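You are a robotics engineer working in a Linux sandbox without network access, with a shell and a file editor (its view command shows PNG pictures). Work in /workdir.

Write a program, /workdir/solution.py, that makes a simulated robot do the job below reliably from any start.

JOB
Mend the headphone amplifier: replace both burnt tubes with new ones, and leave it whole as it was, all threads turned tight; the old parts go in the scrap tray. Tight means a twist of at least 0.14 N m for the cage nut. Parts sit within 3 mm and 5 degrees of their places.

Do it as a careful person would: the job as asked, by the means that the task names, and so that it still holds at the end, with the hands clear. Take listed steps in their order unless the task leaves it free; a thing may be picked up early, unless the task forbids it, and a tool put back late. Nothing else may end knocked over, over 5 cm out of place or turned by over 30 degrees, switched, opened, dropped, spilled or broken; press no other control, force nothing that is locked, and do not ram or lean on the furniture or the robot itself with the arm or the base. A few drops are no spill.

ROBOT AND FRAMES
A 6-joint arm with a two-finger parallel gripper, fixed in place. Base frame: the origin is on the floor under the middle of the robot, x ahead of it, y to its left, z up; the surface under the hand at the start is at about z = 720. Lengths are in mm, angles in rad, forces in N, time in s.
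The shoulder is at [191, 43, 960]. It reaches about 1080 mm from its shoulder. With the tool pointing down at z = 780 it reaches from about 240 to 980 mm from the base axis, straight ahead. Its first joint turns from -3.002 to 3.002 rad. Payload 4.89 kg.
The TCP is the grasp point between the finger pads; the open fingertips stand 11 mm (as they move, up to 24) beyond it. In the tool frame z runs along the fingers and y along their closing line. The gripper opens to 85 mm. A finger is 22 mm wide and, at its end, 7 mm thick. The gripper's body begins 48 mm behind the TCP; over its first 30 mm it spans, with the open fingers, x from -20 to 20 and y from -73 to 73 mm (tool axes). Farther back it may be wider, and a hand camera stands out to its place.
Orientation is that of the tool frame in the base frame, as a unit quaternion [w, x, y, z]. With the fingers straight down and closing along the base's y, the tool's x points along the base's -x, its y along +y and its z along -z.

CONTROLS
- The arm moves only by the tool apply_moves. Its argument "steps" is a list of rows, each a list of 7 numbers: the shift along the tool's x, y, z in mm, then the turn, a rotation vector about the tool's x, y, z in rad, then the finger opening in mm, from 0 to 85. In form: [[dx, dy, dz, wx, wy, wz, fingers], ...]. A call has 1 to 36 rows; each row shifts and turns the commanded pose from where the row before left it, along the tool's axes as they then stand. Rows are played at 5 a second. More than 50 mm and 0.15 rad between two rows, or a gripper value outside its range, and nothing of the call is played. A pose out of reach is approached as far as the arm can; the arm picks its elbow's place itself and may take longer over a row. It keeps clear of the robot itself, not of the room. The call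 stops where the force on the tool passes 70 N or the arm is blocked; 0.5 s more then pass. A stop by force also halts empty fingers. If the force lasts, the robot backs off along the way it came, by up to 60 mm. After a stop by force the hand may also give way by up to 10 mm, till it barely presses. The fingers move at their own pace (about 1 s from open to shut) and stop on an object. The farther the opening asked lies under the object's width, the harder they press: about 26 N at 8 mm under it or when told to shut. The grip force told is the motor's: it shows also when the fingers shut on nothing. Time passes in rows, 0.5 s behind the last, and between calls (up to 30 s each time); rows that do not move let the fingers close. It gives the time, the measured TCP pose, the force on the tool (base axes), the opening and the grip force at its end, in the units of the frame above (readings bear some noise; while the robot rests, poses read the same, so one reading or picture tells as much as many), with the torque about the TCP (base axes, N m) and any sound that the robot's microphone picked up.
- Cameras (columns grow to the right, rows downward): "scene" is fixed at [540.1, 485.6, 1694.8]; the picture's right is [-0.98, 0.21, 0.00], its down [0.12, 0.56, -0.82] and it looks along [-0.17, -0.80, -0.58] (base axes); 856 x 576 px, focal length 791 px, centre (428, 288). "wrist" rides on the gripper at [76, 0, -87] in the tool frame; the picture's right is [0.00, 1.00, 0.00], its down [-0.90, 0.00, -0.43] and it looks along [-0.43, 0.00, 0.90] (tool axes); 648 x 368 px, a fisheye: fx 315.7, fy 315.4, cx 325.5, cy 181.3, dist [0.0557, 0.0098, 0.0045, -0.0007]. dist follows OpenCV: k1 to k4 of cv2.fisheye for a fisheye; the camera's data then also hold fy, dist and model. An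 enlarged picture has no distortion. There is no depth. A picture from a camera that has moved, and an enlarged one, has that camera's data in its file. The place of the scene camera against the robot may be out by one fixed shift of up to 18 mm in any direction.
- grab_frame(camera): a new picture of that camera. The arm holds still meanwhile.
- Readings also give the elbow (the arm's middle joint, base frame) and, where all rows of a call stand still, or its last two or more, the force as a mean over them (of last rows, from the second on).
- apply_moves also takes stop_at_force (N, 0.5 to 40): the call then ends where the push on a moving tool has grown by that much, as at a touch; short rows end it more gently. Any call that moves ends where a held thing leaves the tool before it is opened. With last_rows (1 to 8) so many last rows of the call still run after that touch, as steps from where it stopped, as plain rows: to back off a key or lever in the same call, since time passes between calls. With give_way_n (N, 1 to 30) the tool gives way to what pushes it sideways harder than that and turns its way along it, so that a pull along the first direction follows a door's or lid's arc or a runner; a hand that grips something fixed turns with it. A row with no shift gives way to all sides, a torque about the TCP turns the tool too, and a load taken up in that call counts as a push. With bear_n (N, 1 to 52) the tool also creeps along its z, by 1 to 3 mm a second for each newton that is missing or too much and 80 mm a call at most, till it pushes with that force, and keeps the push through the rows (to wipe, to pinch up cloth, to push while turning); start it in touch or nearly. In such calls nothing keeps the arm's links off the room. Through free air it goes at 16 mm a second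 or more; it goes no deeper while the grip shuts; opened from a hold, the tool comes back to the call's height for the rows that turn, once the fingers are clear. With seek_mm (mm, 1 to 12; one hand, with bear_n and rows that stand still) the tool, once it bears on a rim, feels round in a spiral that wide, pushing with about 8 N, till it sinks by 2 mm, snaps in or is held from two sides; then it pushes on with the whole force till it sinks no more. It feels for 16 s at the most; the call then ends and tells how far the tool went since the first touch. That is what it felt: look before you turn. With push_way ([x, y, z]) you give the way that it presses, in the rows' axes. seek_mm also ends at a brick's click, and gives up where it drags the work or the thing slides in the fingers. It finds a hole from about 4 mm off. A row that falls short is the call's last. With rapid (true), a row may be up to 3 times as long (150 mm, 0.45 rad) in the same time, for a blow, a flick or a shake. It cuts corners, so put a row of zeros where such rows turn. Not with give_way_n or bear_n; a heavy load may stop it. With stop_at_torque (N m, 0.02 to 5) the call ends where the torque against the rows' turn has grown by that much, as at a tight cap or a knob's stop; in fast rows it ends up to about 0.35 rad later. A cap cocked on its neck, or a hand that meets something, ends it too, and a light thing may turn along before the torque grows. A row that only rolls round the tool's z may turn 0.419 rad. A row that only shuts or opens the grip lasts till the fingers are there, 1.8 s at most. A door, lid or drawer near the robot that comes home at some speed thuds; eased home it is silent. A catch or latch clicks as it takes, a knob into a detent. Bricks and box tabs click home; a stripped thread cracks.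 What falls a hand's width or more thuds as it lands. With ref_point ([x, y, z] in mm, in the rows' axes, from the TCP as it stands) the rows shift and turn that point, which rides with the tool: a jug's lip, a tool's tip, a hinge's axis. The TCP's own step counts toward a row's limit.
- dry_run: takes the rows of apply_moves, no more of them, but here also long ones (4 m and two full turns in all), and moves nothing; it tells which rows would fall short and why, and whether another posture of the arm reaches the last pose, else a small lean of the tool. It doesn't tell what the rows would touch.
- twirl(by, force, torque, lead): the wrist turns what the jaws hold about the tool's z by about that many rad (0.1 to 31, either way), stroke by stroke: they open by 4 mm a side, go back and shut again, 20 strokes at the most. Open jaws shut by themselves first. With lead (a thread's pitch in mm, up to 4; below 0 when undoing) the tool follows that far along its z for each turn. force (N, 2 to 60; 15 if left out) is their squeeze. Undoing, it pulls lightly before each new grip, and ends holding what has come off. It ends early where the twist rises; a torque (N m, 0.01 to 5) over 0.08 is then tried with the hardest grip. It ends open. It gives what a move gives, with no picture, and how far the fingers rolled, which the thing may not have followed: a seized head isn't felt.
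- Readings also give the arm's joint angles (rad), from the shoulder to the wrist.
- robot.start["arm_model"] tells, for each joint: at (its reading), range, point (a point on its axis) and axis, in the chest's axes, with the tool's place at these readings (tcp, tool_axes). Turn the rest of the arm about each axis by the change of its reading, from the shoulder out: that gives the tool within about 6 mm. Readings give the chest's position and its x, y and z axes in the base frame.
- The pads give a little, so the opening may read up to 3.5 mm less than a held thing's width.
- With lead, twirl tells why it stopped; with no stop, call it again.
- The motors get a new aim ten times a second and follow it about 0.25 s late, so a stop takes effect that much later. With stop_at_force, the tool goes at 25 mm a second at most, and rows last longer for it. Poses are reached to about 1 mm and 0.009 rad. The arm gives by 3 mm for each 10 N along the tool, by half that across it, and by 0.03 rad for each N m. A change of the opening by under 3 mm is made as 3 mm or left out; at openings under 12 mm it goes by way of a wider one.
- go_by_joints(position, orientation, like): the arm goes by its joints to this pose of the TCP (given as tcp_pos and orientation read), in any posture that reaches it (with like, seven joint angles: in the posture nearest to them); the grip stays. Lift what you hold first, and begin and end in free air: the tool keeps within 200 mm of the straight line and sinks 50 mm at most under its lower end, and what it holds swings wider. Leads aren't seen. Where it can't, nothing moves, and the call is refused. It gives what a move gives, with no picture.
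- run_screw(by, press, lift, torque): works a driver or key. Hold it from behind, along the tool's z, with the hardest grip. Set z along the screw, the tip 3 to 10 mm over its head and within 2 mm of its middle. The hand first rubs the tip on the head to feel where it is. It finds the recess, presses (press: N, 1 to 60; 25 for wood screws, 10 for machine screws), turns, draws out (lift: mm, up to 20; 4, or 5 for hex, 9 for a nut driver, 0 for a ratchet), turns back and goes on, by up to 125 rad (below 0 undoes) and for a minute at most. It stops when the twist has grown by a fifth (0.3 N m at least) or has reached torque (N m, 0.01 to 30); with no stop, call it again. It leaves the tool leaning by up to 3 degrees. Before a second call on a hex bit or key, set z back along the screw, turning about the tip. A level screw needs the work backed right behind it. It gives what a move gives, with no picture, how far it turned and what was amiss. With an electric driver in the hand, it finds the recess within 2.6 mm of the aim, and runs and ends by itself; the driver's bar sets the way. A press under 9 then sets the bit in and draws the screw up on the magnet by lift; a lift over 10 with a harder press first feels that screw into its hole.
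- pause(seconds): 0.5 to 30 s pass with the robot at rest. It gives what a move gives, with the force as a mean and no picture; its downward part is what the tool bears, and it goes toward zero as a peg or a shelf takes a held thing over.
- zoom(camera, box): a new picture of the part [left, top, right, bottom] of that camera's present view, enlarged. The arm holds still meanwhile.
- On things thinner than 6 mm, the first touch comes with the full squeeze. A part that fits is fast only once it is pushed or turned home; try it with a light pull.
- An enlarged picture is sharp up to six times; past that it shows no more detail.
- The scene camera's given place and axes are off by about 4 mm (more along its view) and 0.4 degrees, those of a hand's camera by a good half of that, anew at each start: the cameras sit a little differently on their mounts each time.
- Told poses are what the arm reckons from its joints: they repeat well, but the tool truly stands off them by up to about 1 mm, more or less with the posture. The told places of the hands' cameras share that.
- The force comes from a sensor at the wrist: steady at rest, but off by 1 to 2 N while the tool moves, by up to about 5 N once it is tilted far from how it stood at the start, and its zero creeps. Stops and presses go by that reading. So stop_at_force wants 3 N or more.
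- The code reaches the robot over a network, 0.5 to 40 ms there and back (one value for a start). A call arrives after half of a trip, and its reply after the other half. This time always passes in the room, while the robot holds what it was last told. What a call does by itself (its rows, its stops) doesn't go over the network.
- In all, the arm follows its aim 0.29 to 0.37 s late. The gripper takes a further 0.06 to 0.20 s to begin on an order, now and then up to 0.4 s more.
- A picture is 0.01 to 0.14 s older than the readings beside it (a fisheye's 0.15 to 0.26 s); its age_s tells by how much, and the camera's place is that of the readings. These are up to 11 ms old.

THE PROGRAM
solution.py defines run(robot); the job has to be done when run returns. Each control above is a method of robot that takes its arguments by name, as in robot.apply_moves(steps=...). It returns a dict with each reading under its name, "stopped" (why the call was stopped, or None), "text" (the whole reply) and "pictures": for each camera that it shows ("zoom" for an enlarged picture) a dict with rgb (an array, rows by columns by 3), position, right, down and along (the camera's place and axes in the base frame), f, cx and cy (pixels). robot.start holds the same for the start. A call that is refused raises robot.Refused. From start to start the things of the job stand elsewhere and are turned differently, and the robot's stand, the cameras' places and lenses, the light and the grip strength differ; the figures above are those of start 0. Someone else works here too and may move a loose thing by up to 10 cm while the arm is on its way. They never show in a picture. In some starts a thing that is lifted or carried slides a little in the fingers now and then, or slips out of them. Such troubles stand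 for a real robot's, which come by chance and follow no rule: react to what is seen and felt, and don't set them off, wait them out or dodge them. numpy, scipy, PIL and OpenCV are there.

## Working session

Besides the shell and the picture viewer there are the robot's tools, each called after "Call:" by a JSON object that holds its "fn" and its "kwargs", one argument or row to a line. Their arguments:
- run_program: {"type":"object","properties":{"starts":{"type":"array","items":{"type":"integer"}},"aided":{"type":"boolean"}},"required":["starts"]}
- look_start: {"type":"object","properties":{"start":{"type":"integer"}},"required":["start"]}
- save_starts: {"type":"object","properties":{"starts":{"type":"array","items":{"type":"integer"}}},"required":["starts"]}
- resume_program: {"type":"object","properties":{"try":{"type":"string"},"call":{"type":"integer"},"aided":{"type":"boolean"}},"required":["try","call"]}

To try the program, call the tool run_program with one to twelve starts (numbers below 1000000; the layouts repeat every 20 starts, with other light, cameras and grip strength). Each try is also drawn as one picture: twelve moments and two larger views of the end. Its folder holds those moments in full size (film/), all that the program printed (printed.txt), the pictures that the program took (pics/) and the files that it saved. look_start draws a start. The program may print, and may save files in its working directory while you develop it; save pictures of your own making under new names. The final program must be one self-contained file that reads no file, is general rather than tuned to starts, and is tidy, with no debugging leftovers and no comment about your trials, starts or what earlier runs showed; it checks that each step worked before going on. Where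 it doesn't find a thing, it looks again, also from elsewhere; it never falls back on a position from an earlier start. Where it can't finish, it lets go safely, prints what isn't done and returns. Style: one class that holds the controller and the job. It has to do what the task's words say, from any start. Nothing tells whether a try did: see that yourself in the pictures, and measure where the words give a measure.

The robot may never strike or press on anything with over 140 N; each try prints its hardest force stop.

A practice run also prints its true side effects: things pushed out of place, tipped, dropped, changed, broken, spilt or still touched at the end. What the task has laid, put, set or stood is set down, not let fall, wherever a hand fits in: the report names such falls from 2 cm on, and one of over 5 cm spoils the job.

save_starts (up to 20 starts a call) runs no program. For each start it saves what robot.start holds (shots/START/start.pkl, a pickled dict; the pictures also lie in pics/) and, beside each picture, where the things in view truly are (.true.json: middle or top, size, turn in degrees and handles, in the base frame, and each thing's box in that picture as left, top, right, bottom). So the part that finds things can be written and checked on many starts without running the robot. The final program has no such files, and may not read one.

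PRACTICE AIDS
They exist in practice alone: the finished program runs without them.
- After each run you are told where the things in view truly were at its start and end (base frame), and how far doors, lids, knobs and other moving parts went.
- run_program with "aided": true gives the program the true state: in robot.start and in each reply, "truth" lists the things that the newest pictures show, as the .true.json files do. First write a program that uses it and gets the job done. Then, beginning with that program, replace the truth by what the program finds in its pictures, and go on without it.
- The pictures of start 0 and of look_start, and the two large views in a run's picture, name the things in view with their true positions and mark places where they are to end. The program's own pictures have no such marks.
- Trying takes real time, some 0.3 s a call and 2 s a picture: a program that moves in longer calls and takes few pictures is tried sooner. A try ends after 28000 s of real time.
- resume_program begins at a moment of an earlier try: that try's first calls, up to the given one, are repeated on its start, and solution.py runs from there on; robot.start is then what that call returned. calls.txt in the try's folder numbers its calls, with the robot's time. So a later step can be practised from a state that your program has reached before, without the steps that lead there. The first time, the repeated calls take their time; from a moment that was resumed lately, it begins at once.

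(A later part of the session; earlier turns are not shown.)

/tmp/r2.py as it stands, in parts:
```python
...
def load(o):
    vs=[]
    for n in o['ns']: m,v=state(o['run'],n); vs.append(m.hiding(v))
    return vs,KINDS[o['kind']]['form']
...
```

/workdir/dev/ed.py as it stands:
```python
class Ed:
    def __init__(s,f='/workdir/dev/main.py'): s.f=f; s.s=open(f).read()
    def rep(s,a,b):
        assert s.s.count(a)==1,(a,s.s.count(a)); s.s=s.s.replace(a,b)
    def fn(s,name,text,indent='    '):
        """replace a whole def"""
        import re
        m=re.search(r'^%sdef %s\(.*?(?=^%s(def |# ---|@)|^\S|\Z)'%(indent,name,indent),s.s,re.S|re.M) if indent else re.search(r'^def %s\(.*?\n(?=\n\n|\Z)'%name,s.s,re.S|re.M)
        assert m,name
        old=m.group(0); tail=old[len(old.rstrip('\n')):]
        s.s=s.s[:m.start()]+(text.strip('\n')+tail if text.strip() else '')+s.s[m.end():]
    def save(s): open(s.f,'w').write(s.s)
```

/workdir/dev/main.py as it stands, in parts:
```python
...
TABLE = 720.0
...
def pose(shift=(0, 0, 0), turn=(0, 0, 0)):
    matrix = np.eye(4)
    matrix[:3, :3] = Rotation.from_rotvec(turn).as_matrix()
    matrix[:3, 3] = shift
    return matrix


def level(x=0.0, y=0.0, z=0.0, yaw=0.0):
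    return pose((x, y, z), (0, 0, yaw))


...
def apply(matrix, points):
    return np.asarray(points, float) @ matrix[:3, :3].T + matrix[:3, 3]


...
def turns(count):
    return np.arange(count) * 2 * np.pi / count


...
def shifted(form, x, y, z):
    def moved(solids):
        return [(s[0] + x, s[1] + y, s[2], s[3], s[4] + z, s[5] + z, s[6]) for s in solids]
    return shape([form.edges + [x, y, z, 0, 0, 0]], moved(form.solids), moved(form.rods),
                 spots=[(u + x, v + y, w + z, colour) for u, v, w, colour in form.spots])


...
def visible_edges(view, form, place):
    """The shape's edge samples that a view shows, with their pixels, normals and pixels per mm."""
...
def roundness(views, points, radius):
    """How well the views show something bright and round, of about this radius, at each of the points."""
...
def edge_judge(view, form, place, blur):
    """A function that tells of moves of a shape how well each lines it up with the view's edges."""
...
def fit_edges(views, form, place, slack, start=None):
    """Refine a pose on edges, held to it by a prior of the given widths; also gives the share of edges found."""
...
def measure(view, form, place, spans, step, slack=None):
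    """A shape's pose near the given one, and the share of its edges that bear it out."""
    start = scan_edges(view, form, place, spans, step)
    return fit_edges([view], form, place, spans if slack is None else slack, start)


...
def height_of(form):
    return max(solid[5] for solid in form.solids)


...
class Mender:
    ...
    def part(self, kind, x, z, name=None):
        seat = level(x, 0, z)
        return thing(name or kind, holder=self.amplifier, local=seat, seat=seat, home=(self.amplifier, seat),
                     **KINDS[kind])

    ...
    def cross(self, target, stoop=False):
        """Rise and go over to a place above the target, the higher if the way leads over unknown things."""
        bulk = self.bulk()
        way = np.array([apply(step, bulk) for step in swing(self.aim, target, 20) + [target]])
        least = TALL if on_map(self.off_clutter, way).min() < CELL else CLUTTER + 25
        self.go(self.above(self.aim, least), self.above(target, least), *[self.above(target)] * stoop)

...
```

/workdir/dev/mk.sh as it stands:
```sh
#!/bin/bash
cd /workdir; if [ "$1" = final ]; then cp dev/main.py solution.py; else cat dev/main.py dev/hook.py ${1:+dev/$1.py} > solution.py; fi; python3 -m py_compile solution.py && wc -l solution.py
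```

```bash
cd /workdir; cat > /tmp/an3.py <<'E'
import sys,pickle,numpy as np; sys.path.insert(0,'/workdir/dev')
from main import *
np.set_printoptions(precision=2,suppress=True,linewidth=200)
D=pickle.load(open('/tmp/ds.pkl','rb')); R={**pickle.load(open('/tmp/r3_0.pkl','rb')),**pickle.load(open('/tmp/r3_1.pkl','rb'))}
def tl(c): return np.degrees(np.arccos(np.clip(c['place'][2,2],-1,1)))
def fmt(c): return '%s %.2f j%.2f sc%4.0f t%3.0f'%(c['tag'],c['share'],c['joint'],c['score'],tl(c))
print('TRUE')
for i,o in enumerate(D):
    if o['truth']:
        spot,C=R[i]; a=max([c for c in C if c['tag']!='t'],key=lambda c:c['score']); b=max([c for c in C if c['tag']=='t'],key=lambda c:c['score']); w=max(C,key=lambda c:c['score'])
        print('%3d %s z%3.0f T%3d |'%(i,o['kind'][-3:],spot[2]-720,o['truth']['tilt']),fmt(a),'|',fmt(b),'|',w['tag'],'err %.1f'%np.linalg.norm(w['place'][:3,3]-o['truth']['centre']),w['col'], '***' if abs(tl(w)-o['truth']['tilt'])>14 else '')
print('FALSE')
for i,o in enumerate(D):
    if not o['truth']:
        spot,C=R[i]; a=max([c for c in C if c['tag']!='t'],key=lambda c:c['score']); b=max([c for c in C if c['tag']=='t'],key=lambda c:c['score']); w=max(C,key=lambda c:c['score'])
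        if w['share']>.36: print('%3d %s %s z%3.0f |'%(i,o['run'],o['kind'][-3:],spot[2]-720),fmt(a),'|',fmt(b),'|',w['tag'],w['col'])
E
python3 /tmp/an3.py
```

```text
TRUE
  0 nut z  0 T  0 | s 0.85 j0.57 sc 175 t  0 | t 0.87 j0.72 sc 179 t  0 | t err 1.5 [0.73 0.   0.01 0.09] 
  1 nut z  0 T  0 | s 0.81 j0.66 sc 158 t  0 | t 0.82 j0.74 sc 161 t  0 | t err 1.5 [0.79 0.   0.   0.06] 
  2 cap z  0 T  0 | s 0.87 j0.49 sc 156 t  0 | t 0.86 j0.81 sc 152 t  0 | s err 1.4 [0.98 0.   0.   0.  ] 
  3 cap z  0 T  0 | s 0.79 j0.50 sc 131 t  0 | t 0.83 j0.81 sc 142 t  1 | t err 2.0 [0.95 0.   0.   0.01] 
  4 cap z  0 T  0 | s 0.87 j0.56 sc 156 t  0 | t 0.86 j0.76 sc 154 t  1 | s err 2.3 [0.98 0.   0.   0.  ] 
  5 nut z  0 T 90 | l 0.61 j0.54 sc  67 t 90 | t 0.28 j0.26 sc -32 t 19 | l err 1.0 [0.81 0.   0.06 0.05] 
  6 nut z  0 T  0 | s 0.84 j0.65 sc 170 t  0 | t 0.85 j0.71 sc 174 t  1 | t err 0.9 [0.77 0.   0.   0.12] 
  7 nut z  0 T  0 | s 0.87 j0.81 sc 180 t  0 | t 0.87 j0.79 sc 183 t  1 | t err 0.8 [0.78 0.   0.   0.08] 
  8 cap z  0 T  0 | s 0.84 j0.50 sc 145 t  0 | t 0.84 j0.63 sc 145 t  1 | s err 0.8 [0.95 0.   0.   0.  ] 
  9 cap z  0 T180 | s 0.90 j0.55 sc 204 t180 | t 0.49 j0.42 sc  27 t 18 | s err 0.6 [0.74 0.   0.   0.07] 
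 10 cap z  0 T 87 | l 0.48 j0.39 sc  25 t 90 | t 0.36 j0.32 sc -15 t 23 | l err 1.0 [0.96 0.   0.   0.  ] 
 11 cap z  0 T  0 | s 0.87 j0.75 sc 157 t  0 | t 0.88 j0.77 sc 159 t  0 | t err 0.8 [0.98 0.   0.   0.  ] 
 12 nut z  0 T 90 | l 0.68 j0.46 sc 127 t 90 | t 0.30 j0.28 sc -36 t 18 | l err 2.2 [0.77 0.   0.08 0.06] 
 13 nut z  0 T 90 | l 0.61 j0.31 sc 102 t 90 | t 0.34 j0.30 sc -23 t 26 | l err 2.4 [0.76 0.   0.09 0.14] 
 14 nut z  0 T  0 | s 0.87 j0.77 sc 180 t  0 | t 0.90 j0.90 sc 191 t  0 | t err 1.2 [0.75 0.   0.   0.09] 
 15 nut z  0 T  0 | s 0.85 j0.69 sc 134 t  0 | t 0.88 j0.78 sc 139 t  1 | t err 0.8 [0.78 0.   0.   0.11] 
 16 nut z  0 T  0 | s 0.88 j0.55 sc 186 t  0 | t 0.90 j0.82 sc 192 t  1 | t err 1.3 [0.77 0.   0.   0.07] 
 17 cap z  0 T  0 | s 0.90 j0.48 sc 166 t  0 | t 0.90 j0.89 sc 165 t  0 | s err 2.0 [0.98 0.   0.   0.  ] 
 18 cap z  0 T  0 | s 0.85 j0.39 sc 148 t  0 | t 0.85 j0.84 sc 150 t  0 | t err 2.3 [0.96 0.   0.   0.01] 
 19 nut z  0 T  0 | s 0.88 j0.73 sc 186 t  0 | t 0.88 j0.77 sc 184 t  0 | s err 1.0 [0.8  0.   0.   0.08] 
 20 nut z  0 T  0 | s 0.84 j0.80 sc 170 t  0 | t 0.86 j0.80 sc 176 t  0 | t err 1.0 [0.82 0.   0.   0.08] 
 21 cap z  0 T180 | s 0.92 j0.68 sc 193 t180 | t 0.85 j0.78 sc 133 t  1 | s err 0.8 [0.75 0.   0.   0.08] 
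 22 cap z  0 T 87 | l 0.48 j0.44 sc  27 t 90 | t 0.39 j0.32 sc  -2 t 16 | l err 0.4 [0.98 0.   0.   0.  ] 
 23 cap z  0 T180 | s 0.87 j0.56 sc 195 t180 | t 0.85 j0.82 sc 149 t  1 | s err 0.6 [0.74 0.   0.   0.07] 
 24 cap z  0 T 87 | l 0.49 j0.41 sc  30 t 90 | t 0.34 j0.30 sc -18 t 22 | l err 1.3 [0.98 0.   0.   0.  ] 
 25 cap z  0 T 87 | l 0.51 j0.43 sc  36 t 90 | t 0.33 j0.30 sc -23 t 20 | l err 0.6 [0.98 0.   0.   0.  ] 
 26 cap z  0 T  0 | s 0.84 j0.60 sc 146 t  0 | t 0.86 j0.86 sc 153 t  0 | t err 1.2 [0.95 0.   0.   0.  ] 
 27 cap z  0 T  0 | s 0.94 j0.66 sc 179 t  0 | t 0.93 j0.92 sc 176 t  0 | s err 0.9 [0.96 0.   0.   0.  ] 
 28 nut z  0 T 90 | l 0.64 j0.42 sc 107 t 90 | t 0.33 j0.27 sc -27 t 19 | l err 1.1 [0.79 0.   0.04 0.06] 
 29 nut z  0 T 90 | l 0.63 j0.34 sc 104 t 90 | t 0.29 j0.29 sc -48 t 51 | l err 1.7 [0.73 0.   0.1  0.02] 
 30 nut z  0 T  0 | s 0.90 j0.78 sc 169 t  0 | t 0.89 j0.77 sc 168 t  0 | s err 0.6 [0.72 0.   0.   0.17] 
 31 nut z  0 T  0 | s 0.86 j0.78 sc 178 t  0 | t 0.89 j0.82 sc 189 t  1 | t err 0.5 [0.81 0.   0.   0.05] 
 54 cap z  0 T  0 | s 0.88 j0.45 sc 161 t  0 | t 0.86 j0.84 sc 153 t  1 | s err 0.9 [0.98 0.   0.   0.  ] 
 70 cap z  0 T  0 | s 0.88 j0.56 sc 158 t  0 | t 0.84 j0.86 sc 145 t  1 | s err 1.0 [0.98 0.   0.   0.  ] 
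 71 nut z  0 T  0 | s 0.87 j0.78 sc 181 t  0 | t 0.87 j0.76 sc 181 t  1 | s err 2.3 [0.79 0.   0.   0.09] 
 72 nut z  0 T  0 | s 0.86 j0.73 sc 179 t  0 | t 0.87 j0.76 sc 182 t  2 | t err 0.5 [0.77 0.   0.   0.07] 
 73 cap z  0 T  0 | s 0.80 j0.58 sc 131 t  0 | t 0.80 j0.79 sc 131 t  0 | t err 1.9 [0.95 0.   0.   0.01] 
 74 cap z  0 T  0 | s 0.85 j0.54 sc 151 t  0 | t 0.81 j0.78 sc 138 t  1 | s err 1.4 [0.97 0.   0.   0.  ] 
 76 nut z157 T  2 | s 0.76 j0.64 sc 138 t  0 | t 0.83 j0.69 sc 164 t  2 | t err 1.8 [0.79 0.   0.   0.08] 
 77 nut z  0 T  0 | s 0.86 j0.75 sc 177 t  0 | t 0.85 j0.78 sc 172 t  0 | s err 1.7 [0.76 0.   0.   0.07] 
 79 cap z132 T 87 | l 0.46 j0.46 sc  18 t 90 | t 0.36 j0.22 sc -12 t 24 | l err 0.4 [0.94 0.   0.   0.  ] 
 94 cap z132 T 87 | l 0.47 j0.43 sc  22 t 90 | t 0.36 j0.35 sc -12 t 18 | l err 1.3 [0.93 0.   0.   0.  ] 
 99 cap z  0 T  0 | s 0.88 j0.64 sc 161 t  0 | t 0.88 j0.81 sc 160 t  1 | s err 1.2 [0.94 0.   0.   0.  ] 
100 cap z132 T 21 | s 0.40 j0.21 sc   0 t  0 | t 0.81 j0.83 sc 128 t 21 | t err 1.4 [0.93 0.   0.   0.  ] 
102 cap z132 T 19 | s 0.42 j0.21 sc   4 t  0 | t 0.79 j0.74 sc 120 t 19 | t err 2.2 [0.93 0.   0.   0.  ] 
104 cap z132 T 18 | s 0.40 j0.22 sc   0 t  0 | t 0.80 j0.78 sc 123 t 18 | t err 2.1 [0.93 0.   0.   0.  ] 
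106 cap z  0 T 87 | l 0.48 j0.39 sc  28 t 90 | t 0.33 j0.33 sc -22 t 23 | l err 2.5 [0.95 0.   0.   0.  ] 
107 cap z132 T 18 | s 0.46 j0.21 sc  14 t  0 | t 0.79 j0.78 sc 121 t 18 | t err 2.3 [0.94 0.   0.   0.  ] 
110 cap z  0 T 87 | l 0.49 j0.49 sc  29 t 90 | t 0.34 j0.34 sc -20 t 22 | l err 1.4 [0.93 0.   0.   0.  ] 
111 cap z132 T 17 | s 0.47 j0.26 sc  17 t  0 | t 0.80 j0.81 sc 124 t 18 | t err 2.2 [0.93 0.   0.   0.  ] 
115 cap z  0 T 87 | l 0.46 j0.44 sc  22 t 90 | t 0.34 j0.29 sc -19 t 22 | l err 2.2 [0.94 0.   0.   0.  ] 
116 cap z132 T 17 | s 0.46 j0.16 sc  14 t  0 | t 0.77 j0.71 sc 116 t 19 | t err 1.4 [0.93 0.   0.   0.  ] 
119 nut z157 T180 | s 0.59 j0.38 sc  83 t180 | t 0.41 j0.31 sc   4 t 17 | s err 1.0 [0.78 0.   0.   0.1 ] 
128 nut z  0 T 90 | l 0.54 j0.43 sc  66 t 90 | t 0.29 j0.23 sc -41 t 24 | l err 1.2 [0.69 0.   0.08 0.13] 
138 nut z  0 T  0 | s 0.85 j0.51 sc 172 t  0 | t 0.84 j0.56 sc 170 t  2 | s err 0.7 [0.78 0.   0.   0.13] 
139 nut z  0 T  0 | s 0.88 j0.53 sc 184 t  0 | t 0.85 j0.56 sc 174 t  1 | s err 0.8 [0.81 0.   0.   0.08] 
141 nut z157 T  2 | s 0.81 j0.51 sc 159 t  0 | t 0.87 j0.55 sc 182 t  2 | t err 0.7 [0.78 0.   0.   0.11] 
142 nut z  0 T  0 | s 0.87 j0.47 sc 181 t  0 | t 0.88 j0.56 sc 185 t  1 | t err 1.3 [0.8  0.   0.01 0.06] 
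144 cap z 45 T  0 | s 0.79 j0.59 sc  54 t  0 | t 0.49 j0.50 sc  17 t 10 | s err 1.4 [0.86 0.   0.   0.  ] 
145 cap z  0 T  0 | s 0.88 j0.49 sc 159 t  0 | t 0.76 j0.48 sc 119 t  3 | s err 0.5 [0.94 0.   0.   0.  ] 
146 nut z  0 T 54 | l 0.34 j0.29 sc -23 t 90 | t 0.65 j0.58 sc  83 t 54 | t err 1.4 [0.5  0.   0.05 0.15] 
165 nut z  0 T  0 | s 0.86 j0.72 sc 178 t  0 | t 0.86 j0.72 sc 175 t  1 | s err 1.5 [0.81 0.   0.   0.08] 
167 cap z 45 T  0 | s 0.58 j0.50 sc  29 t  0 | t 0.60 j0.53 sc  44 t  6 | t err 0.9 [0.88 0.   0.   0.01] 
181 cap z  0 T  0 | s 0.84 j0.70 sc 147 t  0 | t 0.85 j0.73 sc 149 t  0 | t err 1.1 [0.95 0.   0.   0.  ] 
192 nut z  0 T  0 | s 0.86 j0.68 sc 176 t  0 | t 0.85 j0.68 sc 174 t  0 | s err 1.6 [0.81 0.   0.   0.06] 
193 nut z  0 T  0 | s 0.83 j0.67 sc  93 t  0 | t 0.85 j0.80 sc  98 t  1 | t err 1.2 [0.47 0.   0.01 0.22] 
194 nut z  0 T  0 | s 0.82 j0.74 sc  92 t  0 | t 0.82 j0.77 sc  90 t  0 | s err 1.2 [0.46 0.   0.01 0.24] 
195 nut z  0 T  0 | s 0.83 j0.72 sc  91 t  0 | t 0.82 j0.77 sc  89 t  0 | s err 0.8 [0.46 0.   0.   0.24] 
196 nut z  0 T  0 | s 0.85 j0.66 sc 171 t  0 | t 0.83 j0.68 sc 167 t  1 | s err 1.3 [0.79 0.   0.   0.1 ] 
198 cap z 45 T  0 | s 0.68 j0.57 sc  43 t  0 | t 0.56 j0.54 sc  30 t  8 | s err 1.5 [0.8  0.   0.   0.05] 
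208 nut z  0 T 90 | l 0.61 j0.33 sc  94 t 90 | t 0.29 j0.25 sc -41 t 22 | l err 3.3 [0.81 0.   0.1  0.02] 
209 nut z  0 T  0 | s 0.86 j0.55 sc 176 t  0 | t 0.86 j0.68 sc 178 t  1 | t err 1.8 [0.81 0.   0.01 0.07] 
210 nut z  0 T 54 | s 0.31 j0.15 sc -36 t  0 | t 0.69 j0.54 sc 123 t 54 | t err 2.0 [0.34 0.   0.19 0.05] 
224 nut z  0 T 54 | s 0.31 j0.22 sc -34 t  0 | t 0.70 j0.61 sc 129 t 54 | t err 2.1 [0.33 0.   0.2  0.05] 
230 cap z132 T 26 | s 0.32 j0.23 sc -19 t  0 | t 0.86 j0.73 sc 143 t 27 | t err 1.7 [0.96 0.   0.   0.  ] 
240 cap z132 T 24 | s 0.41 j0.20 sc   1 t  0 | t 0.84 j0.84 sc 137 t 25 | t err 2.7 [0.96 0.   0.   0.  ] 
248 cap z  0 T  0 | s 0.87 j0.45 sc 155 t  0 | t 0.86 j0.74 sc 154 t  1 | s err 1.8 [0.97 0.   0.   0.  ] 
250 cap z 96 T  0 | s 0.79 j0.39 sc 110 t  0 | t 0.78 j0.74 sc 105 t  2 | s err 2.2 [0.98 0.   0.   0.  ] 
251 cap z  0 T  0 | s 0.83 j0.45 sc 143 t  0 | t 0.82 j0.75 sc 139 t  0 | s err 1.5 [0.97 0.   0.   0.  ] 
253 nut z157 T  7 | s 0.58 j0.21 sc  69 t  0 | t 0.87 j0.83 sc 182 t  6 | t err 1.9 [0.79 0.   0.02 0.17] 
255 nut z157 T  7 | s 0.37 j0.21 sc -13 t  0 | t 0.88 j0.78 sc 185 t  6 | t err 1.7 [0.77 0.   0.01 0.19] 
262 nut z  0 T  0 | s 0.87 j0.68 sc 179 t  0 | t 0.87 j0.77 sc 182 t  0 | t err 0.9 [0.79 0.   0.01 0.07] 
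264 nut z157 T 92 | l 0.53 j0.37 sc  60 t 90 | t 0.33 j0.30 sc -27 t 27 | l err 2.1 [0.81 0.   0.02 0.15] 
273 nut z  0 T  0 | s 0.87 j0.77 sc 182 t  0 | t 0.88 j0.76 sc 186 t  1 | t err 1.6 [0.8  0.   0.01 0.08] 
274 nut z  0 T  0 | s 0.85 j0.79 sc 129 t  0 | t 0.88 j0.79 sc 139 t  2 | t err 1.3 [0.66 0.   0.   0.17] 
275 nut z  0 T  0 | s 0.86 j0.69 sc 176 t  0 | t 0.86 j0.73 sc 176 t  2 | s err 1.3 [0.81 0.   0.   0.07] 
276 nut z  0 T  0 | s 0.87 j0.74 sc 182 t  0 | t 0.87 j0.85 sc 180 t  1 | s err 1.7 [0.83 0.   0.   0.06] 
277 nut z  0 T  0 | s 0.87 j0.64 sc 180 t  0 | t 0.86 j0.73 sc 178 t  0 | s err 1.5 [0.8  0.   0.   0.07] 
279 cap z 45 T  0 | s 0.74 j0.75 sc  66 t  0 | t 0.77 j0.69 sc  71 t  0 | t err 2.0 [0.92 0.   0.   0.  ] 
280 cap z  0 T  0 | s 0.87 j0.56 sc 157 t  0 | t 0.89 j0.79 sc 161 t  0 | t err 1.5 [0.92 0.   0.   0.  ] 
FALSE
 81 023_start10 cap z132 | s 0.52 j0.16 sc  28 t  0 | t 0.41 j0.34 sc   1 t 38 | s [0.23 0.42 0.   0.01]
 83 023_start10 cap z132 | s 0.52 j0.21 sc  29 t  0 | t 0.33 j0.35 sc -12 t 41 | s [0.21 0.4  0.   0.02]
 90 023_start10 cap z132 | s 0.50 j0.21 sc  25 t  0 | t 0.42 j0.33 sc   4 t 35 | s [0.2  0.42 0.   0.02]
 95 023_start10 cap z132 | s 0.47 j0.16 sc  16 t  0 | t 0.40 j0.21 sc   1 t 34 | s [0.23 0.41 0.   0.01]
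103 023_start10 cap z132 | s 0.49 j0.18 sc  22 t  0 | t 0.45 j0.39 sc   9 t 41 | s [0.23 0.4  0.   0.03]
170 023_start16 cap z132 | s 0.48 j0.13 sc  19 t  0 | t 0.40 j0.32 sc   1 t 32 | s [0.28 0.35 0.   0.05]
174 023_start16 cap z132 | s 0.47 j0.15 sc  16 t  0 | t 0.25 j0.17 sc -34 t 28 | s [0.28 0.35 0.   0.05]
201 023_start2 cap z132 | s 0.50 j0.15 sc  25 t  0 | t 0.41 j0.33 sc   2 t 27 | s [0.22 0.39 0.   0.02]
203 023_start2 cap z132 | s 0.46 j0.14 sc  13 t  0 | t 0.40 j0.35 sc  -1 t 36 | s [0.21 0.42 0.   0.04]
232 023_start47 cap z132 | s 0.37 j0.13 sc  -7 t  0 | t 0.43 j0.36 sc   6 t 38 | t [0. 0. 0. 0.]
236 023_start47 cap z132 | s 0.44 j0.15 sc   9 t  0 | t 0.33 j0.32 sc -12 t 45 | s [0.21 0.47 0.   0.01]
241 023_start47 cap z132 | s 0.40 j0.13 sc  -1 t  0 | t 0.41 j0.32 sc   2 t 39 | t [0. 0. 0. 0.]
245 023_start47 cap z132 | s 0.41 j0.12 sc   1 t  0 | t 0.35 j0.34 sc  -9 t 45 | s [0.26 0.37 0.   0.04]
266 023_start5 nut z 45 | l 0.38 j0.21 sc  -4 t 90 | t 0.25 j0.20 sc -21 t 50 | l [0.45 0.   0.03 0.01]
```

```bash
cd /workdir; grep -n "best_hold" -A6 dev/hook.py | head -30; grep -h "HOLD" runs/02[023]_*/log.txt | awk '{print}' | grep -v park | sed 's/  */ /g' | awk '{for(i=1;i<=NF;i++) if($i=="cost") c=$(i+1); if (c+0>2500) print}' | head -40
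```

```text
80:_bh=Mender.best_hold
81-def _bh2(self,part,place):
82-    c,T,w=_bh(self,part,place)
83-    if self.held: return c,T,w
84-    g=inverse(part.local)@T; _log('HOLD',(g@level(z=finger_reach(w-9)))[:3,3].round(),posture(g).lean[:2],w,'lean %.2f cost %.0f'%(np.linalg.norm(posture(T).lean),c)); return c,T,w
85:Mender.best_hold=_bh2
86-_solve=solve_mount
87-def solve_mount(*a):
88-    r=_solve(*a); _log('misfit %.2f'%r[2],_p(r[1])); return r
89-def run(robot):
90-    t0=_time.time()
91-    try: Mender(_Spy(robot)).mend()
 238 447.1 HOLD [-2. -1. 6.] [-1.17 2.03] 25 lean 0.80 cost 2679
 83 158.3 HOLD [-2. 0. 7.] [0. 0.55] 30 lean 0.55 cost 4661
 703 1423.1 HOLD [-0. 1. 9.] [-0.77 -0. ] 25 lean 0.77 cost 3201
 701 1430.0 HOLD [-1. 1. 4.] [0.15 0.26] 25 lean 0.30 cost 6180
 810 1687.4 HOLD [-1. 1. 4.] [0.15 0.26] 25 lean 0.30 cost 8118
 919 1948.4 HOLD [-0. -0. 1.] [ 0. -0.] 25 lean 0.00 cost 9380
 614 1191.4 HOLD [-1. 0. 4.] [0. 0.3] 25 lean 0.30 cost 6058
 723 1435.6 HOLD [-1. 0. 4.] [-0. 0.3] 25 lean 0.30 cost 8087
 768 1532.5 HOLD [ 0. -0. 1.] [ 0. -0.] 25 lean 0.00 cost 9597
 473 1037.0 HOLD [1. 1. 4.] [ 0.26 -0.15] 30 lean 0.30 cost 3735
```

```bash
cd /workdir; python3 - <<'E'
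import sys; sys.path.insert(0,'dev')
from ed import Ed
e=Ed()
e.rep('''def resting(views, form, near):
    """The share of edges found and the pose of a small round shape that stands or lies on the table near a pose."""
    middle, found = height_of(form) / 2, []
    form = shifted(form, 0, 0, -middle)
    standing = [(level(z=middle) @ pose(turn=(roll, 0, 0)), [7, 7, 0, 0, 0, 0]) for roll in (0, np.pi)]
    lying = [(level(z=form.solids[0][2], yaw=yaw) @ pose(turn=(np.pi / 2, 0, 0)), [7, 0, 7, 0, 0.2, 0])
             for yaw in turns(16)]
    for rest, spans in standing + lying:
        places, shares = zip(*(measure(view, form, near @ rest, spans, 1.2) for view in views))
        counts = np.array([len(visible_edges(view, form, place)[0]) for view, place in zip(views, places)])
        place = places[np.argmax(shares * counts)]
        place = fit_edges(views, form, place, spans)[0] @ level(z=-middle)
        found.append(((np.array(shares) - 0.4) @ counts, shares @ counts / max(counts.sum(), 100), place))
    return max(found, key=lambda one: one[0])[1:]
''','''def tilted(views, form, near):
    """The likeliest poses of a small round shape, with its origin at its middle, if it leans near a pose."""
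    points = apply(near, np.mgrid[-9:10:1.5, -9:10:1.5, 6:17:2].reshape(3, -1).T)
    centre, starts = points[roundness(views, points, form.solids[0][2] + 1).argmax()], []
    moves = np.mgrid[-3:4:1.5, -3:4:1.5, -3:4:1.5, :1, :1, :1].reshape(6, -1).T
    for tilt, yaw in itertools.product((0.4, 0.95), turns(12)):
        place = level(*centre, yaw) @ pose(turn=(tilt, 0, 0))
        scores = sum(edge_judge(view, form, place, 0.8)(moves) for view in views)
        starts.append((scores.max(), place @ pose(moves[scores.argmax(), :3])))
    places = [place for _, place in sorted(starts, key=lambda start: start[0])[-3:]]
    for _ in range(2):
        places = [fit_edges(views, form, place, [3, 3, 3, 0.3, 0.3, 0])[0] for place in places]
    return places


def resting(views, form, near):
    """The share of edges found and the pose of a small round shape that stands, lies or leans near a pose."""
    middle, found = height_of(form) / 2, []
    form = shifted(form, 0, 0, -middle)
    standing = [(near @ level(z=middle) @ pose(turn=(roll, 0, 0)), [7, 7, 0, 0, 0, 0]) for roll in (0, np.pi)]
    lying = [(near @ level(z=form.solids[0][2], yaw=yaw) @ pose(turn=(np.pi / 2, 0, 0)), [7, 0, 7, 0, 0.2, 0])
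             for yaw in turns(16)]
    leaning = [(place, [1.2, 1.2, 1.2, 0, 0, 0]) for place in tilted(views, form, near)]
    for rest, spans in standing + lying + leaning:
        places, shares = zip(*(measure(view, form, rest, spans, 1.2) for view in views))
        counts = np.array([len(visible_edges(view, form, place)[0]) for view, place in zip(views, places)])
        place, together = fit_edges(views, form, places[np.argmax(shares * counts)], spans)
        share = np.add(shares, together) / 2 @ counts / max(counts.sum(), 100)
        found.append((np.subtract(shares, 0.4) @ counts, share, place @ level(z=-middle)))
    return max(found, key=lambda one: one[0])[1:]
''')
e.rep("            if share < 0.6:\n                spot = next(source)","            if share < 0.5:\n                spot = next(source)")
e.rep("        if share < 0.39:\n","        if share < 0.4:\n")
e.rep('''            return
        self.cross(target @ level(z=-70))
''','''            return
        if part.turns > 2 and cost > 5500:
            raise RuntimeError(f"the {part.name} lies where the fingers cannot reach it")
        self.cross(target @ level(z=-70))
''')
e.save()
E
diff dev/main_022.py dev/main.py | head -0; cat dev/perch.py; cat dev/prec.sh
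```

```text
_P=SimpleNamespace(seen={})
_look3=Mender.look
def _look4(self,*a,**k):
    v=_look3(self,*a,**k)
    lost=[t for t in self.things if t.lost and t.holder is None and t.turns>2]
    if lost:
        part=lost[0]; known=[apply(where(t),(0,0,height_of(t.form)/2)) for t in self.known() if t.form is part.form]
        for t in _S.truth:
            if t['name'].endswith(part.name) and 'centre' in t and min([np.linalg.norm(q-t['centre']) for q in known]+[99])>9: _P.seen=t
    return v
Mender.look=_look4
def _tell(self,tag):
    t=_P.seen
    _log(tag,*(('amp',apply(inverse(self.amplifier.local),t['centre']).round(),'tilt',t['tilt'],t['foot_top_z']) if t else ('unseen',)))
_pe=Mender.perches
def _pe2(self,part):
    g=_pe(self,part); c=[next(g) for _ in range(8)]; t=_P.seen; n=_S.n
    if t and t['centre'][2]>733:
        d=[np.linalg.norm(q[:3,3]+8*UP-t['centre']) for q in c]; k=[i for i,x in enumerate(d) if x<9]
        _log('PERCH views',n,'rank',k[:1],'d %.1f'%min(d),part.name.replace(' ','_'),t['centre'],t['tilt'])
        if not k or k[0]>1:
            tops=[where(i)[2,3]+s[5] for i in self.known() for s in i.form.solids if not s[6] and min(s[2:4])>10]
            c.insert(0,level(*t['centre'][:2],min(tops,key=lambda z:abs(z+8.5-t['centre'][2]))))
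    yield from c
Mender.perches=_pe2
_db=Mender.dropped_back
def _db2(self,part):
    r=_db(self,part); _tell(self,'BACK %s'%r); return r
Mender.dropped_back=_db2
_ls=Mender.locate_small
def _ls2(self,part):
    _P.seen={}
    try: return _ls(self,part)
    finally: _tell(self,'WAS')
Mender.locate_small=_ls2
def _mend(self):
    rng=np.random.default_rng(int(abs(self.tool[0,3]*100))+SEED)
    self.survey(); self.calibrate()
    def drop(part,mode):
        seat=self.amplifier.local@part.seat; yaw=posture(where(part)@self.best_grip(part) if 0 else self.tool).yaw
        h={'low':rng.uniform(10,30),'high':rng.uniform(35,80),'any':rng.uniform(35,80)}[mode]
        off=rng.uniform(-.6,.6,2) if mode!='any' else np.array([rng.uniform(-60,60),rng.uniform(-45,60)])
        T=level(*apply(seat,(*off,h)),yaw)@inverse(part.local); T=level(*T[:3,3],yaw)@DOWN
        self.cross(T); 
        if mode=='any': T=self.above(T)
        self.go(T); self.play([self.row()]*2)
        self.held=None; part.holder,part.local,part.lost=None,where(part),True; _P.seen={}
        _log('DROPPING',part.name,mode,'h %.0f'%(part.local[2,3]-seat[2,3]),off.round()); self.jaws(self.gap+14)
    def trial(part,modes):
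        for mode in modes:
            self.move(part,lambda:None) if 0 else self.persist(lambda:self.pick(part))
            drop(part,mode); self.draw_back()
            def rec():
                self.recover(part); part.lost=False
            try: self.persist(rec,3); _log('RECOVERED',part.holder and part.holder.name)
            except RuntimeError as e:
                _log('GAVEUP',e); self.draw_back()
                if self.held: self.park()
                self.things[:]=[t for t in self.things if t is not part]; return
        self.move(part,self.park)
    for nut,modes in zip(self.nuts,PLAN[:2]): trial(nut,modes)
    self.move(self.cage,self.park)
    for cap,modes in zip(self.caps,PLAN[2:]): trial(cap,modes)
Mender.mend=_mend
SEED=0; PLAN=[('low','high'),('low','any'),('low','high'),('low','any')]
#!/bin/bash
for d in /workdir/runs/$1*; do echo "== $(basename $d)"; grep -E "DROPPING|BACK|WAS|PERCH|MISHAP|GAVEUP|RESTING|HOLD |REFUSED|MOVED|RECOVERED|Traceback" $d/log.txt | python3 -c "
import sys,re
o=[]
for l in sys.stdin:
    l=re.sub(r'\s+',' ',l).replace('[ ','[').replace('. ',' ').replace('.]',']'); w=l.split(); n=w[0]
    if 'RESTING' in l: o.append('s'+w[4][1:])
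    elif 'DROPPING' in l: o.append('\n '+n+' '+re.sub(r' \[.*','',' '.join(w[3:])).replace('cage ',''))
    elif 'BACK' in l: o.append('B'+w[3][0]+(re.search(r'\[.*?\] tilt \d+',l).group(0).replace('tilt ','t') if 'tilt' in l else ''))
    elif 'WAS' in l:
        m=re.search(r'\[(.*?)\] tilt (\d+)',l); o.append('?' if not m else 'T'+m.group(2) if float(m.group(1).split()[2])<12 else '@[%s]t%s'%m.groups())
    elif 'PERCH' in l: o.append('r'+w[6])
    elif 'HOLD' in l: o.append('h(%s,%s)'%(w[-3],w[-1]))
    elif 'RECOVERED' in l: o.append('OK')
    else: o.append('{'+n+' '+' '.join(w[2:]).replace('MISHAP ','')[:40]+'}')
print('\n'.join(x[:${2:-260}] for x in ' '.join(o).split('\n') if x))"; done
```

```bash
cd /workdir; dev/mk.sh perch
```

```text
1729 solution.py
```

Call:
{"fn": "run_program", "kwargs": {
  "starts": [10,47,2,16],
  "aided": true
}}

```text
start 10: the program ran to its end; ended at 3544 s after 1435 calls; force stops 0; side effects: none; picture: runs/024_start10/film.png
truly, at the start (base frame, mm): headphone amplifier middle [508.0, 599.0, 802.0], turned -41.0 degrees; tube retainer middle [486.0, 573.0, 848.0], turned -41.0 degrees; tube cage middle [486.0, 573.0, 833.0], turned -41.0 degrees; new tube middle [712.0, 411.0, 770.0], turned -35.0 degrees; new tube middle [750.0, 465.0, 770.0], turned -35.0 degrees; cage nut middle [411.0, 638.0, 885.0], turned -41.0 degrees; cage nut middle [561.0, 508.0, 885.0], turned -41.0 degrees; burnt tube middle [461.0, 594.0, 807.0], turned -41.0 degrees; burnt tube middle [510.0, 552.0, 807.0], turned -41.0 degrees; scrap tray top [338.0, 896.0, 724.0], turned -54.0 degrees
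truly, at the end (base frame, mm): headphone amplifier middle [508.0, 599.0, 802.0], turned -41.0 degrees; tube retainer middle [486.0, 572.0, 848.0], turned -41.0 degrees; tube cage middle [251.0, 630.0, 786.0], turned -105.0 degrees; new tube middle [712.0, 411.0, 770.0], turned -35.0 degrees; new tube middle [750.0, 465.0, 770.0], turned -35.0 degrees; retainer cap middle [517.0, 375.0, 728.0], turned 38.0 degrees; retainer cap middle [552.0, 552.0, 773.0], turned -42.0 degrees; cage nut middle [410.0, 451.0, 727.0], turned -36.0 degrees; cage nut middle [460.0, 409.0, 727.0], turned -22.0 degrees; burnt tube middle [461.0, 594.0, 807.0], turned -41.0 degrees; burnt tube middle [510.0, 552.0, 807.0], turned -41.0 degrees; tube stand middle [731.0, 438.0, 730.0], turned -35.0 degrees; amplifier leaflet middle [704.0, 778.0, 853.0], turned -42.0 degrees; folded tour t-shirt middle [793.0, 240.0, 772.0], turned -45.0 degrees; folded tour t-shirt middle [789.0, 238.0, 751.0], turned -44.0 degrees; folded tour t-shirt middle [794.0, 235.0, 730.0], turned -46.0 degrees
Trying again: the cage nut slipped out of the fingers.
Trying again: the cap was not found.
Trying again: the jaws did not get hold of the cap.
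Trying again: the cap lies where the fingers cannot reach it.
Trying again: the cap lies where the fingers cannot reach it.

start 47: the program ran to its end; ended at 3154 s after 1297 calls; force stops 0; side effects: none; picture: runs/024_start47/film.png
truly, at the start (base frame, mm): headphone amplifier middle [578.0, 222.0, 802.0], turned -91.0 degrees; tube retainer middle [544.0, 223.0, 848.0], turned -91.0 degrees; tube cage middle [544.0, 223.0, 833.0], turned -91.0 degrees; new tube middle [765.0, 115.0, 770.0], turned -48.0 degrees; new tube middle [814.0, 159.0, 770.0], turned -48.0 degrees; retainer cap middle [544.0, 293.0, 860.0], turned -91.0 degrees; retainer cap middle [543.0, 153.0, 860.0], turned -91.0 degrees; cage nut middle [545.0, 322.0, 885.0], turned -91.0 degrees; cage nut middle [542.0, 124.0, 885.0], turned -91.0 degrees; burnt tube middle [544.0, 255.0, 807.0], turned -91.0 degrees; burnt tube middle [543.0, 191.0, 807.0], turned -91.0 degrees; scrap tray top [376.0, 572.0, 724.0], turned -67.0 degrees
truly, at the end (base frame, mm): headphone amplifier middle [578.0, 222.0, 802.0], turned -91.0 degrees; tube retainer middle [544.0, 223.0, 848.0], turned -91.0 degrees; tube cage middle [330.0, 739.0, 786.0], turned 15.0 degrees; new tube middle [765.0, 115.0, 770.0], turned -48.0 degrees; new tube middle [814.0, 159.0, 770.0], turned -48.0 degrees; retainer cap middle [635.0, -54.0, 728.0], turned -31.0 degrees; cage nut middle [619.0, 10.0, 727.0], turned -142.0 degrees; cage nut middle [410.0, 349.0, 727.0], turned -8.0 degrees; burnt tube middle [544.0, 255.0, 807.0], turned -91.0 degrees; burnt tube middle [543.0, 191.0, 807.0], turned -91.0 degrees; scrap tray top [376.0, 572.0, 724.0], turned -67.0 degrees; folded tour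 t-shirt middle [829.0, -78.0, 772.0], turned -45.0 degrees; tube stand middle [790.0, 137.0, 730.0], turned -48.0 degrees; folded tour t-shirt middle [825.0, -80.0, 751.0], turned -44.0 degrees; amplifier leaflet middle [736.0, 444.0, 853.0], turned -44.0 degrees
Trying again: the cap lies where the fingers cannot reach it.
Trying again: the cap lies where the fingers cannot reach it.
Trying again: the jaws did not get hold of the cap.
Trying again: the cap lies where the fingers cannot reach it.

start 2: the program ran to its end; ended at 1245 s after 618 calls; force stops 0; side effects: none; picture: runs/024_start2/film.png
truly, at the start (base frame, mm): headphone amplifier middle [655.0, 544.0, 802.0], turned -73.0 degrees; tube retainer middle [622.0, 535.0, 848.0], turned -73.0 degrees; tube cage middle [622.0, 535.0, 833.0], turned -73.0 degrees; new tube middle [836.0, 389.0, 770.0], turned -44.0 degrees; new tube middle [882.0, 436.0, 770.0], turned -44.0 degrees; cage nut middle [594.0, 629.0, 885.0], turned -73.0 degrees; cage nut middle [651.0, 440.0, 885.0], turned -73.0 degrees; burnt tube middle [613.0, 565.0, 807.0], turned -73.0 degrees; burnt tube middle [631.0, 504.0, 807.0], turned -73.0 degrees; scrap tray top [455.0, 840.0, 724.0], turned -44.0 degrees
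truly, at the end (base frame, mm): headphone amplifier middle [655.0, 544.0, 802.0], turned -73.0 degrees; tube retainer middle [623.0, 534.0, 848.0], turned -73.0 degrees; tube cage middle [410.0, 530.0, 786.0], turned -60.0 degrees; new tube middle [836.0, 389.0, 770.0], turned -44.0 degrees; new tube middle [882.0, 436.0, 770.0], turned -44.0 degrees; retainer cap middle [675.0, 488.0, 773.0], turned -71.0 degrees; cage nut middle [629.0, 311.0, 727.0], turned -70.0 degrees; cage nut middle [720.0, 331.0, 727.0], turned -69.0 degrees; burnt tube middle [613.0, 565.0, 807.0], turned -73.0 degrees; burnt tube middle [632.0, 504.0, 807.0], turned -73.0 degrees; scrap tray top [455.0, 840.0, 724.0], turned -44.0 degrees; amplifier leaflet middle [850.0, 724.0, 853.0], turned -49.0 degrees; tube stand middle [859.0, 412.0, 730.0], turned -44.0 degrees
Trying again: the cap lies where the fingers cannot reach it.
Trying again: the jaws did not get hold of the cap.

start 16: the program ran to its end; ended at 1658 s after 758 calls; force stops 0; side effects: none; picture: runs/024_start16/film.png
truly, at the start (base frame, mm): headphone amplifier middle [776.0, -4.0, 802.0], turned -127.0 degrees; tube retainer middle [749.0, 16.0, 848.0], turned -127.0 degrees; tube cage middle [749.0, 16.0, 833.0], turned -127.0 degrees; new tube middle [823.0, -265.0, 770.0], turned -87.0 degrees; new tube middle [889.0, -261.0, 770.0], turned -87.0 degrees; cage nut middle [809.0, 95.0, 885.0], turned -127.0 degrees; cage nut middle [689.0, -62.0, 885.0], turned -127.0 degrees; burnt tube middle [769.0, 42.0, 807.0], turned -127.0 degrees; burnt tube middle [730.0, -9.0, 807.0], turned -127.0 degrees; scrap tray top [875.0, 325.0, 724.0], turned -116.0 degrees
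truly, at the end (base frame, mm): headphone amplifier middle [776.0, -4.0, 802.0], turned -127.0 degrees; tube retainer middle [749.0, 16.0, 848.0], turned -127.0 degrees; tube cage middle [649.0, 160.0, 786.0], turned -120.0 degrees; new tube middle [823.0, -265.0, 770.0], turned -87.0 degrees; new tube middle [889.0, -261.0, 770.0], turned -87.0 degrees; retainer cap middle [721.0, -230.0, 727.0], turned -159.0 degrees; retainer cap middle [757.0, -31.0, 773.0], turned -143.0 degrees; cage nut middle [670.0, -190.0, 727.0], turned 98.0 degrees; cage nut middle [611.0, -161.0, 727.0], turned -173.0 degrees; burnt tube middle [769.0, 42.0, 807.0], turned -127.0 degrees; burnt tube middle [730.0, -9.0, 807.0], turned -127.0 degrees; scrap tray top [875.0, 325.0, 724.0], turned -116.0 degrees; amplifier leaflet middle [1064.0, -4.0, 853.0], turned -92.0 degrees; tube stand middle [856.0, -263.0, 730.0], turned -87.0 degrees; scrap tray middle [875.0, 325.0, 734.0], turned -116.0 degrees
Trying again: the cap lies where the fingers cannot reach it.
Trying again: the cap lies where the fingers cannot reach it.
```

```bash
cd /workdir; dev/prec.sh 024 400
```

```text
== 024_start10
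 65 nut low h 29 BT[-100 2 171] t0 OK 
 102 nut high h 72 BF[-83 -22 165] t180 s.19 r[0] s.56 @[-83 -22 165]t180 h(0.80,2403) {155 the cage nut slipped out of the fingers} BF[-83 -22 165] t180 s.56 T180 h(0.80,1784) s.47 s.19 s.24 s.14 s.15 s.19 s.20 s.16 s.22 s.14 T90 h(0.80,540) s.77 T0 OK 
 387 nut low h 18 BT[99 1 171] t0 OK 
 416 nut any h 53 BF[46 -7 165] t2 s.20 r[0] s.75 @[46 -7 165]t2 h(0.04,902) s.73 T0 OK 
 536 cap low h 18 BF[-31 0 135] t84 s.26 r[0] s.38 s.19 s.34 s.19 s.23 s.27 s.16 s.16 s.21 {643 the cap was not found} @[-31 0 135]t84 BF[-31 0 135] t84 s.18 r[0] s.42 s.17 s.34 s.23 s.24 s.28 s.18 s.18 s.20 @[-31 0 135]t84 h(0.80,1376) {755 the jaws did not get hold of the cap} BF[-30 -1 135] t82 s.22 r[0] s.42 s.23 s.33 s.19 s.24 s.19 s.15 s.14 s.16 @[-30 -1 135]t82 h(0.00,1943) s.49 s.34 s.23 s
 1282 cap low h 18 BT[70 1 141] t0 OK 
 1306 cap any h 70 BF[63 29 53] t0 s.46 r[0] s.72 @[63 29 53]t0 h(0.30,8120) {1349 the cap lies where the fingers cannot re} BF[63 29 53] t0 s.48 r[0] s.64 @[63 29 53]t0 h(0.30,8106) {1391 the cap lies where the fingers cannot re} BF[63 29 53] t0 s.45 r[0] s.62 @[63 29 53]t0 h(0.30,8123) {1433 the cap lies where the fingers cannot re} {1433 GAVEUP the cap lies where the fingers ca}
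== 024_start16
 64 nut low h 24 BT[-99 1 171] t0 OK 
 94 nut high h 69 BF[-143 -31 10] t54 s.79 T54 h(0.40,1880) s.81 T0 OK 
 219 nut low h 16 BT[98 0 171] t0 OK 
 248 nut any h 54 BF[323 6 10] t90 s.45 s.34 s.14 s.19 s.18 s.31 s.18 s.24 s.13 s.17 T90 h(0.00,1297) s.47 s.12 s.20 s.14 s.12 s.23 s.09 s.32 s.18 s.14 T90 h(0.80,534) s.82 T0 OK 
 543 cap low h 15 BT[-71 1 141] t0 OK 
 565 cap high h 52 BT[-71 1 141] t0 OK 
 605 cap low h 22 BT[69 1 141] t0 OK 
 629 cap any h 72 BF[33 36 53] t0 s.20 r[0] s.56 @[33 36 53]t0 h(0.30,6043) {672 the cap lies where the fingers cannot re} BF[33 36 53] t0 s.22 r[0] s.60 @[33 36 53]t0 h(0.21,6258) {714 the cap lies where the fingers cannot re} BF[33 36 53] t0 s.24 r[0] s.56 @[33 36 53]t0 h(0.23,6685) {756 the cap lies where the fingers cannot re} {756 GAVEUP the cap lies where the fingers ca}
== 024_start2
 68 nut low h 10 BT[-99 -1 171] t0 OK 
 100 nut high h 65 BT[-99 -1 171] t0 OK 
 180 nut low h 20 BT[99 -0 171] t0 OK 
 206 nut any h 72 BF s.77 T0 OK 
 274 cap low h 15 BT[-71 -1 141] t0 OK 
 298 cap high h 54 BF[-65 -16 140] t90 s.19 r[0] s.48 s.18 s.30 s.17 s.33 s.17 s.24 s.16 s.20 @[-65 -16 140]t90 h(0.80,1340) s.67 T0 OK 
 464 cap low h 15 BT[69 -1 141] t0 OK 
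 486 cap any h 71 BF[59 36 53] t0 s.23 r[0] s.62 @[59 36 53]t0 h(0.30,5994) {529 the cap lies where the fingers cannot re} BF[59 36 53] t0 s.22 r[0] s.55 @[59 36 53]t0 h(0.29,5118) {574 the jaws did not get hold of the cap} BF[59 36 53] t0 s.25 r[0] s.57 @[59 36 53]t0 h(0.30,7042) {616 the cap lies where the fingers cannot re} {616 GAVEUP the cap lies where the fingers ca}
== 024_start47
 64 nut low h 14 BT[-100 -2 171] t0 OK 
 99 nut high h 54 BF[-58 9 165] t180 s.14 r[0] s.55 @[-58 9 165]t180 h(0.80,2437) s.48 s.10 s.16 s.14 s.23 s.19 s.15 s.15 s.14 s.17 T90 h(0.80,601) s.74 T0 OK 
 351 nut low h 27 BT[98 -3 171] t0 OK 
 383 nut any h 50 BF[187 159 10] t90 s.45 s.26 s.24 s.20 s.14 s.13 s.25 s.24 s.13 s.20 T90 h(0.00,1271) s.49 s.22 s.14 s.10 s.19 s.22 s.16 s.15 s.16 s.13 T90 h(0.80,546) s.61 T0 OK 
 682 cap low h 13 BF[-66 1 146] t39 s.21 r[0] s.78 @[-66 1 146]t39 h(0.14,391) s.72 T0 OK 
 766 cap high h 75 BF[-92 43 54] t88 s.21 r[0] s.51 @[-92 43 54]t88 h(0.00,8390) {809 the cap lies where the fingers cannot re} BF[-92 43 54] t88 s.19 r[0] s.54 @[-92 43 54]t88 h(0.00,7999) {851 the cap lies where the fingers cannot re} BF[-92 43 54] t88 s.21 r[0] s.50 @[-92 43 54]t88 h(0.00,7940) {893 the cap lies where the fingers cannot re} {893 GAVEUP the cap lies where the fingers ca} 
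 906 cap low h 14 BF[84 1 139] t110 s.29 r[3] s.77 @[84 1 139]t110 h(0.46,1545) s.83 T180 h(0.80,1779) s.51 T87 h(0.80,676) s.78 T180 h(0.80,1791) s.40 s.12 s.20 s.42 s.21 s.21 s.11 s.23 s.19 s.27 T87 h(0.09,1950) {1155 the jaws did not get hold of the cap} BF[275 92 8] t87 s.44 s.54 T87 h(0.00,8067) {1197 the cap lies where the fingers cannot re} BF[275 92 8] t87 s.20 s.50 s.20 s.14 s.12 s.39 s.2
```

```bash
cd /workdir; python3 - <<'E'
import sys; sys.path.insert(0,'dev')
from ed import Ed
e=Ed()
e.rep("            if share < 0.5:\n                spot = next(source)","            if share < 0.44:\n                spot = next(source)")
e.rep("        if share < 0.4:\n            raise RuntimeError(f\"the {part.name} was not found\")","        if share < 0.38:\n            raise RuntimeError(f\"the {part.name} was not found\")")
e.rep("        if part.turns > 2 and cost > 5500:\n","        if part.turns > 2 and cost > 5500 and part.local[2, 3] > TABLE + 30:\n")
e.rep('''        except (RuntimeError, self.robot.Refused) as mishap:
            print(f"Stopped''','''        except (RuntimeError, ValueError, self.robot.Refused) as mishap:
            print(f"Stopped''')
e.rep('''        except (RuntimeError, self.robot.Refused) as mishap:
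            print(f"The hand''','''        except (RuntimeError, ValueError, self.robot.Refused) as mishap:
            print(f"The hand''')
e.save()
E
cp dev/main.py dev/main_025.py; dev/mk.sh final; awk 'length>120' solution.py | wc -l; python3 -m pyflakes solution.py 2>&1 | head; grep -n "open(\|pickle\|truth\|print(" solution.py
```

```text
1570 solution.py
0
python3.13: No module named pyflakes
1506:                print(f"Trying again: {mishap}.")
1553:            print("Done. The cage nuts took {:.2f} and {:.2f} N m.".format(*(nut.twist for nut in self.nuts)))
1555:            print(f"Stopped: {mishap}. Not done: {', '.join(step[0] for step in steps)}.")
1566:            print(f"The hand could not be cleared: {mishap}.")
```

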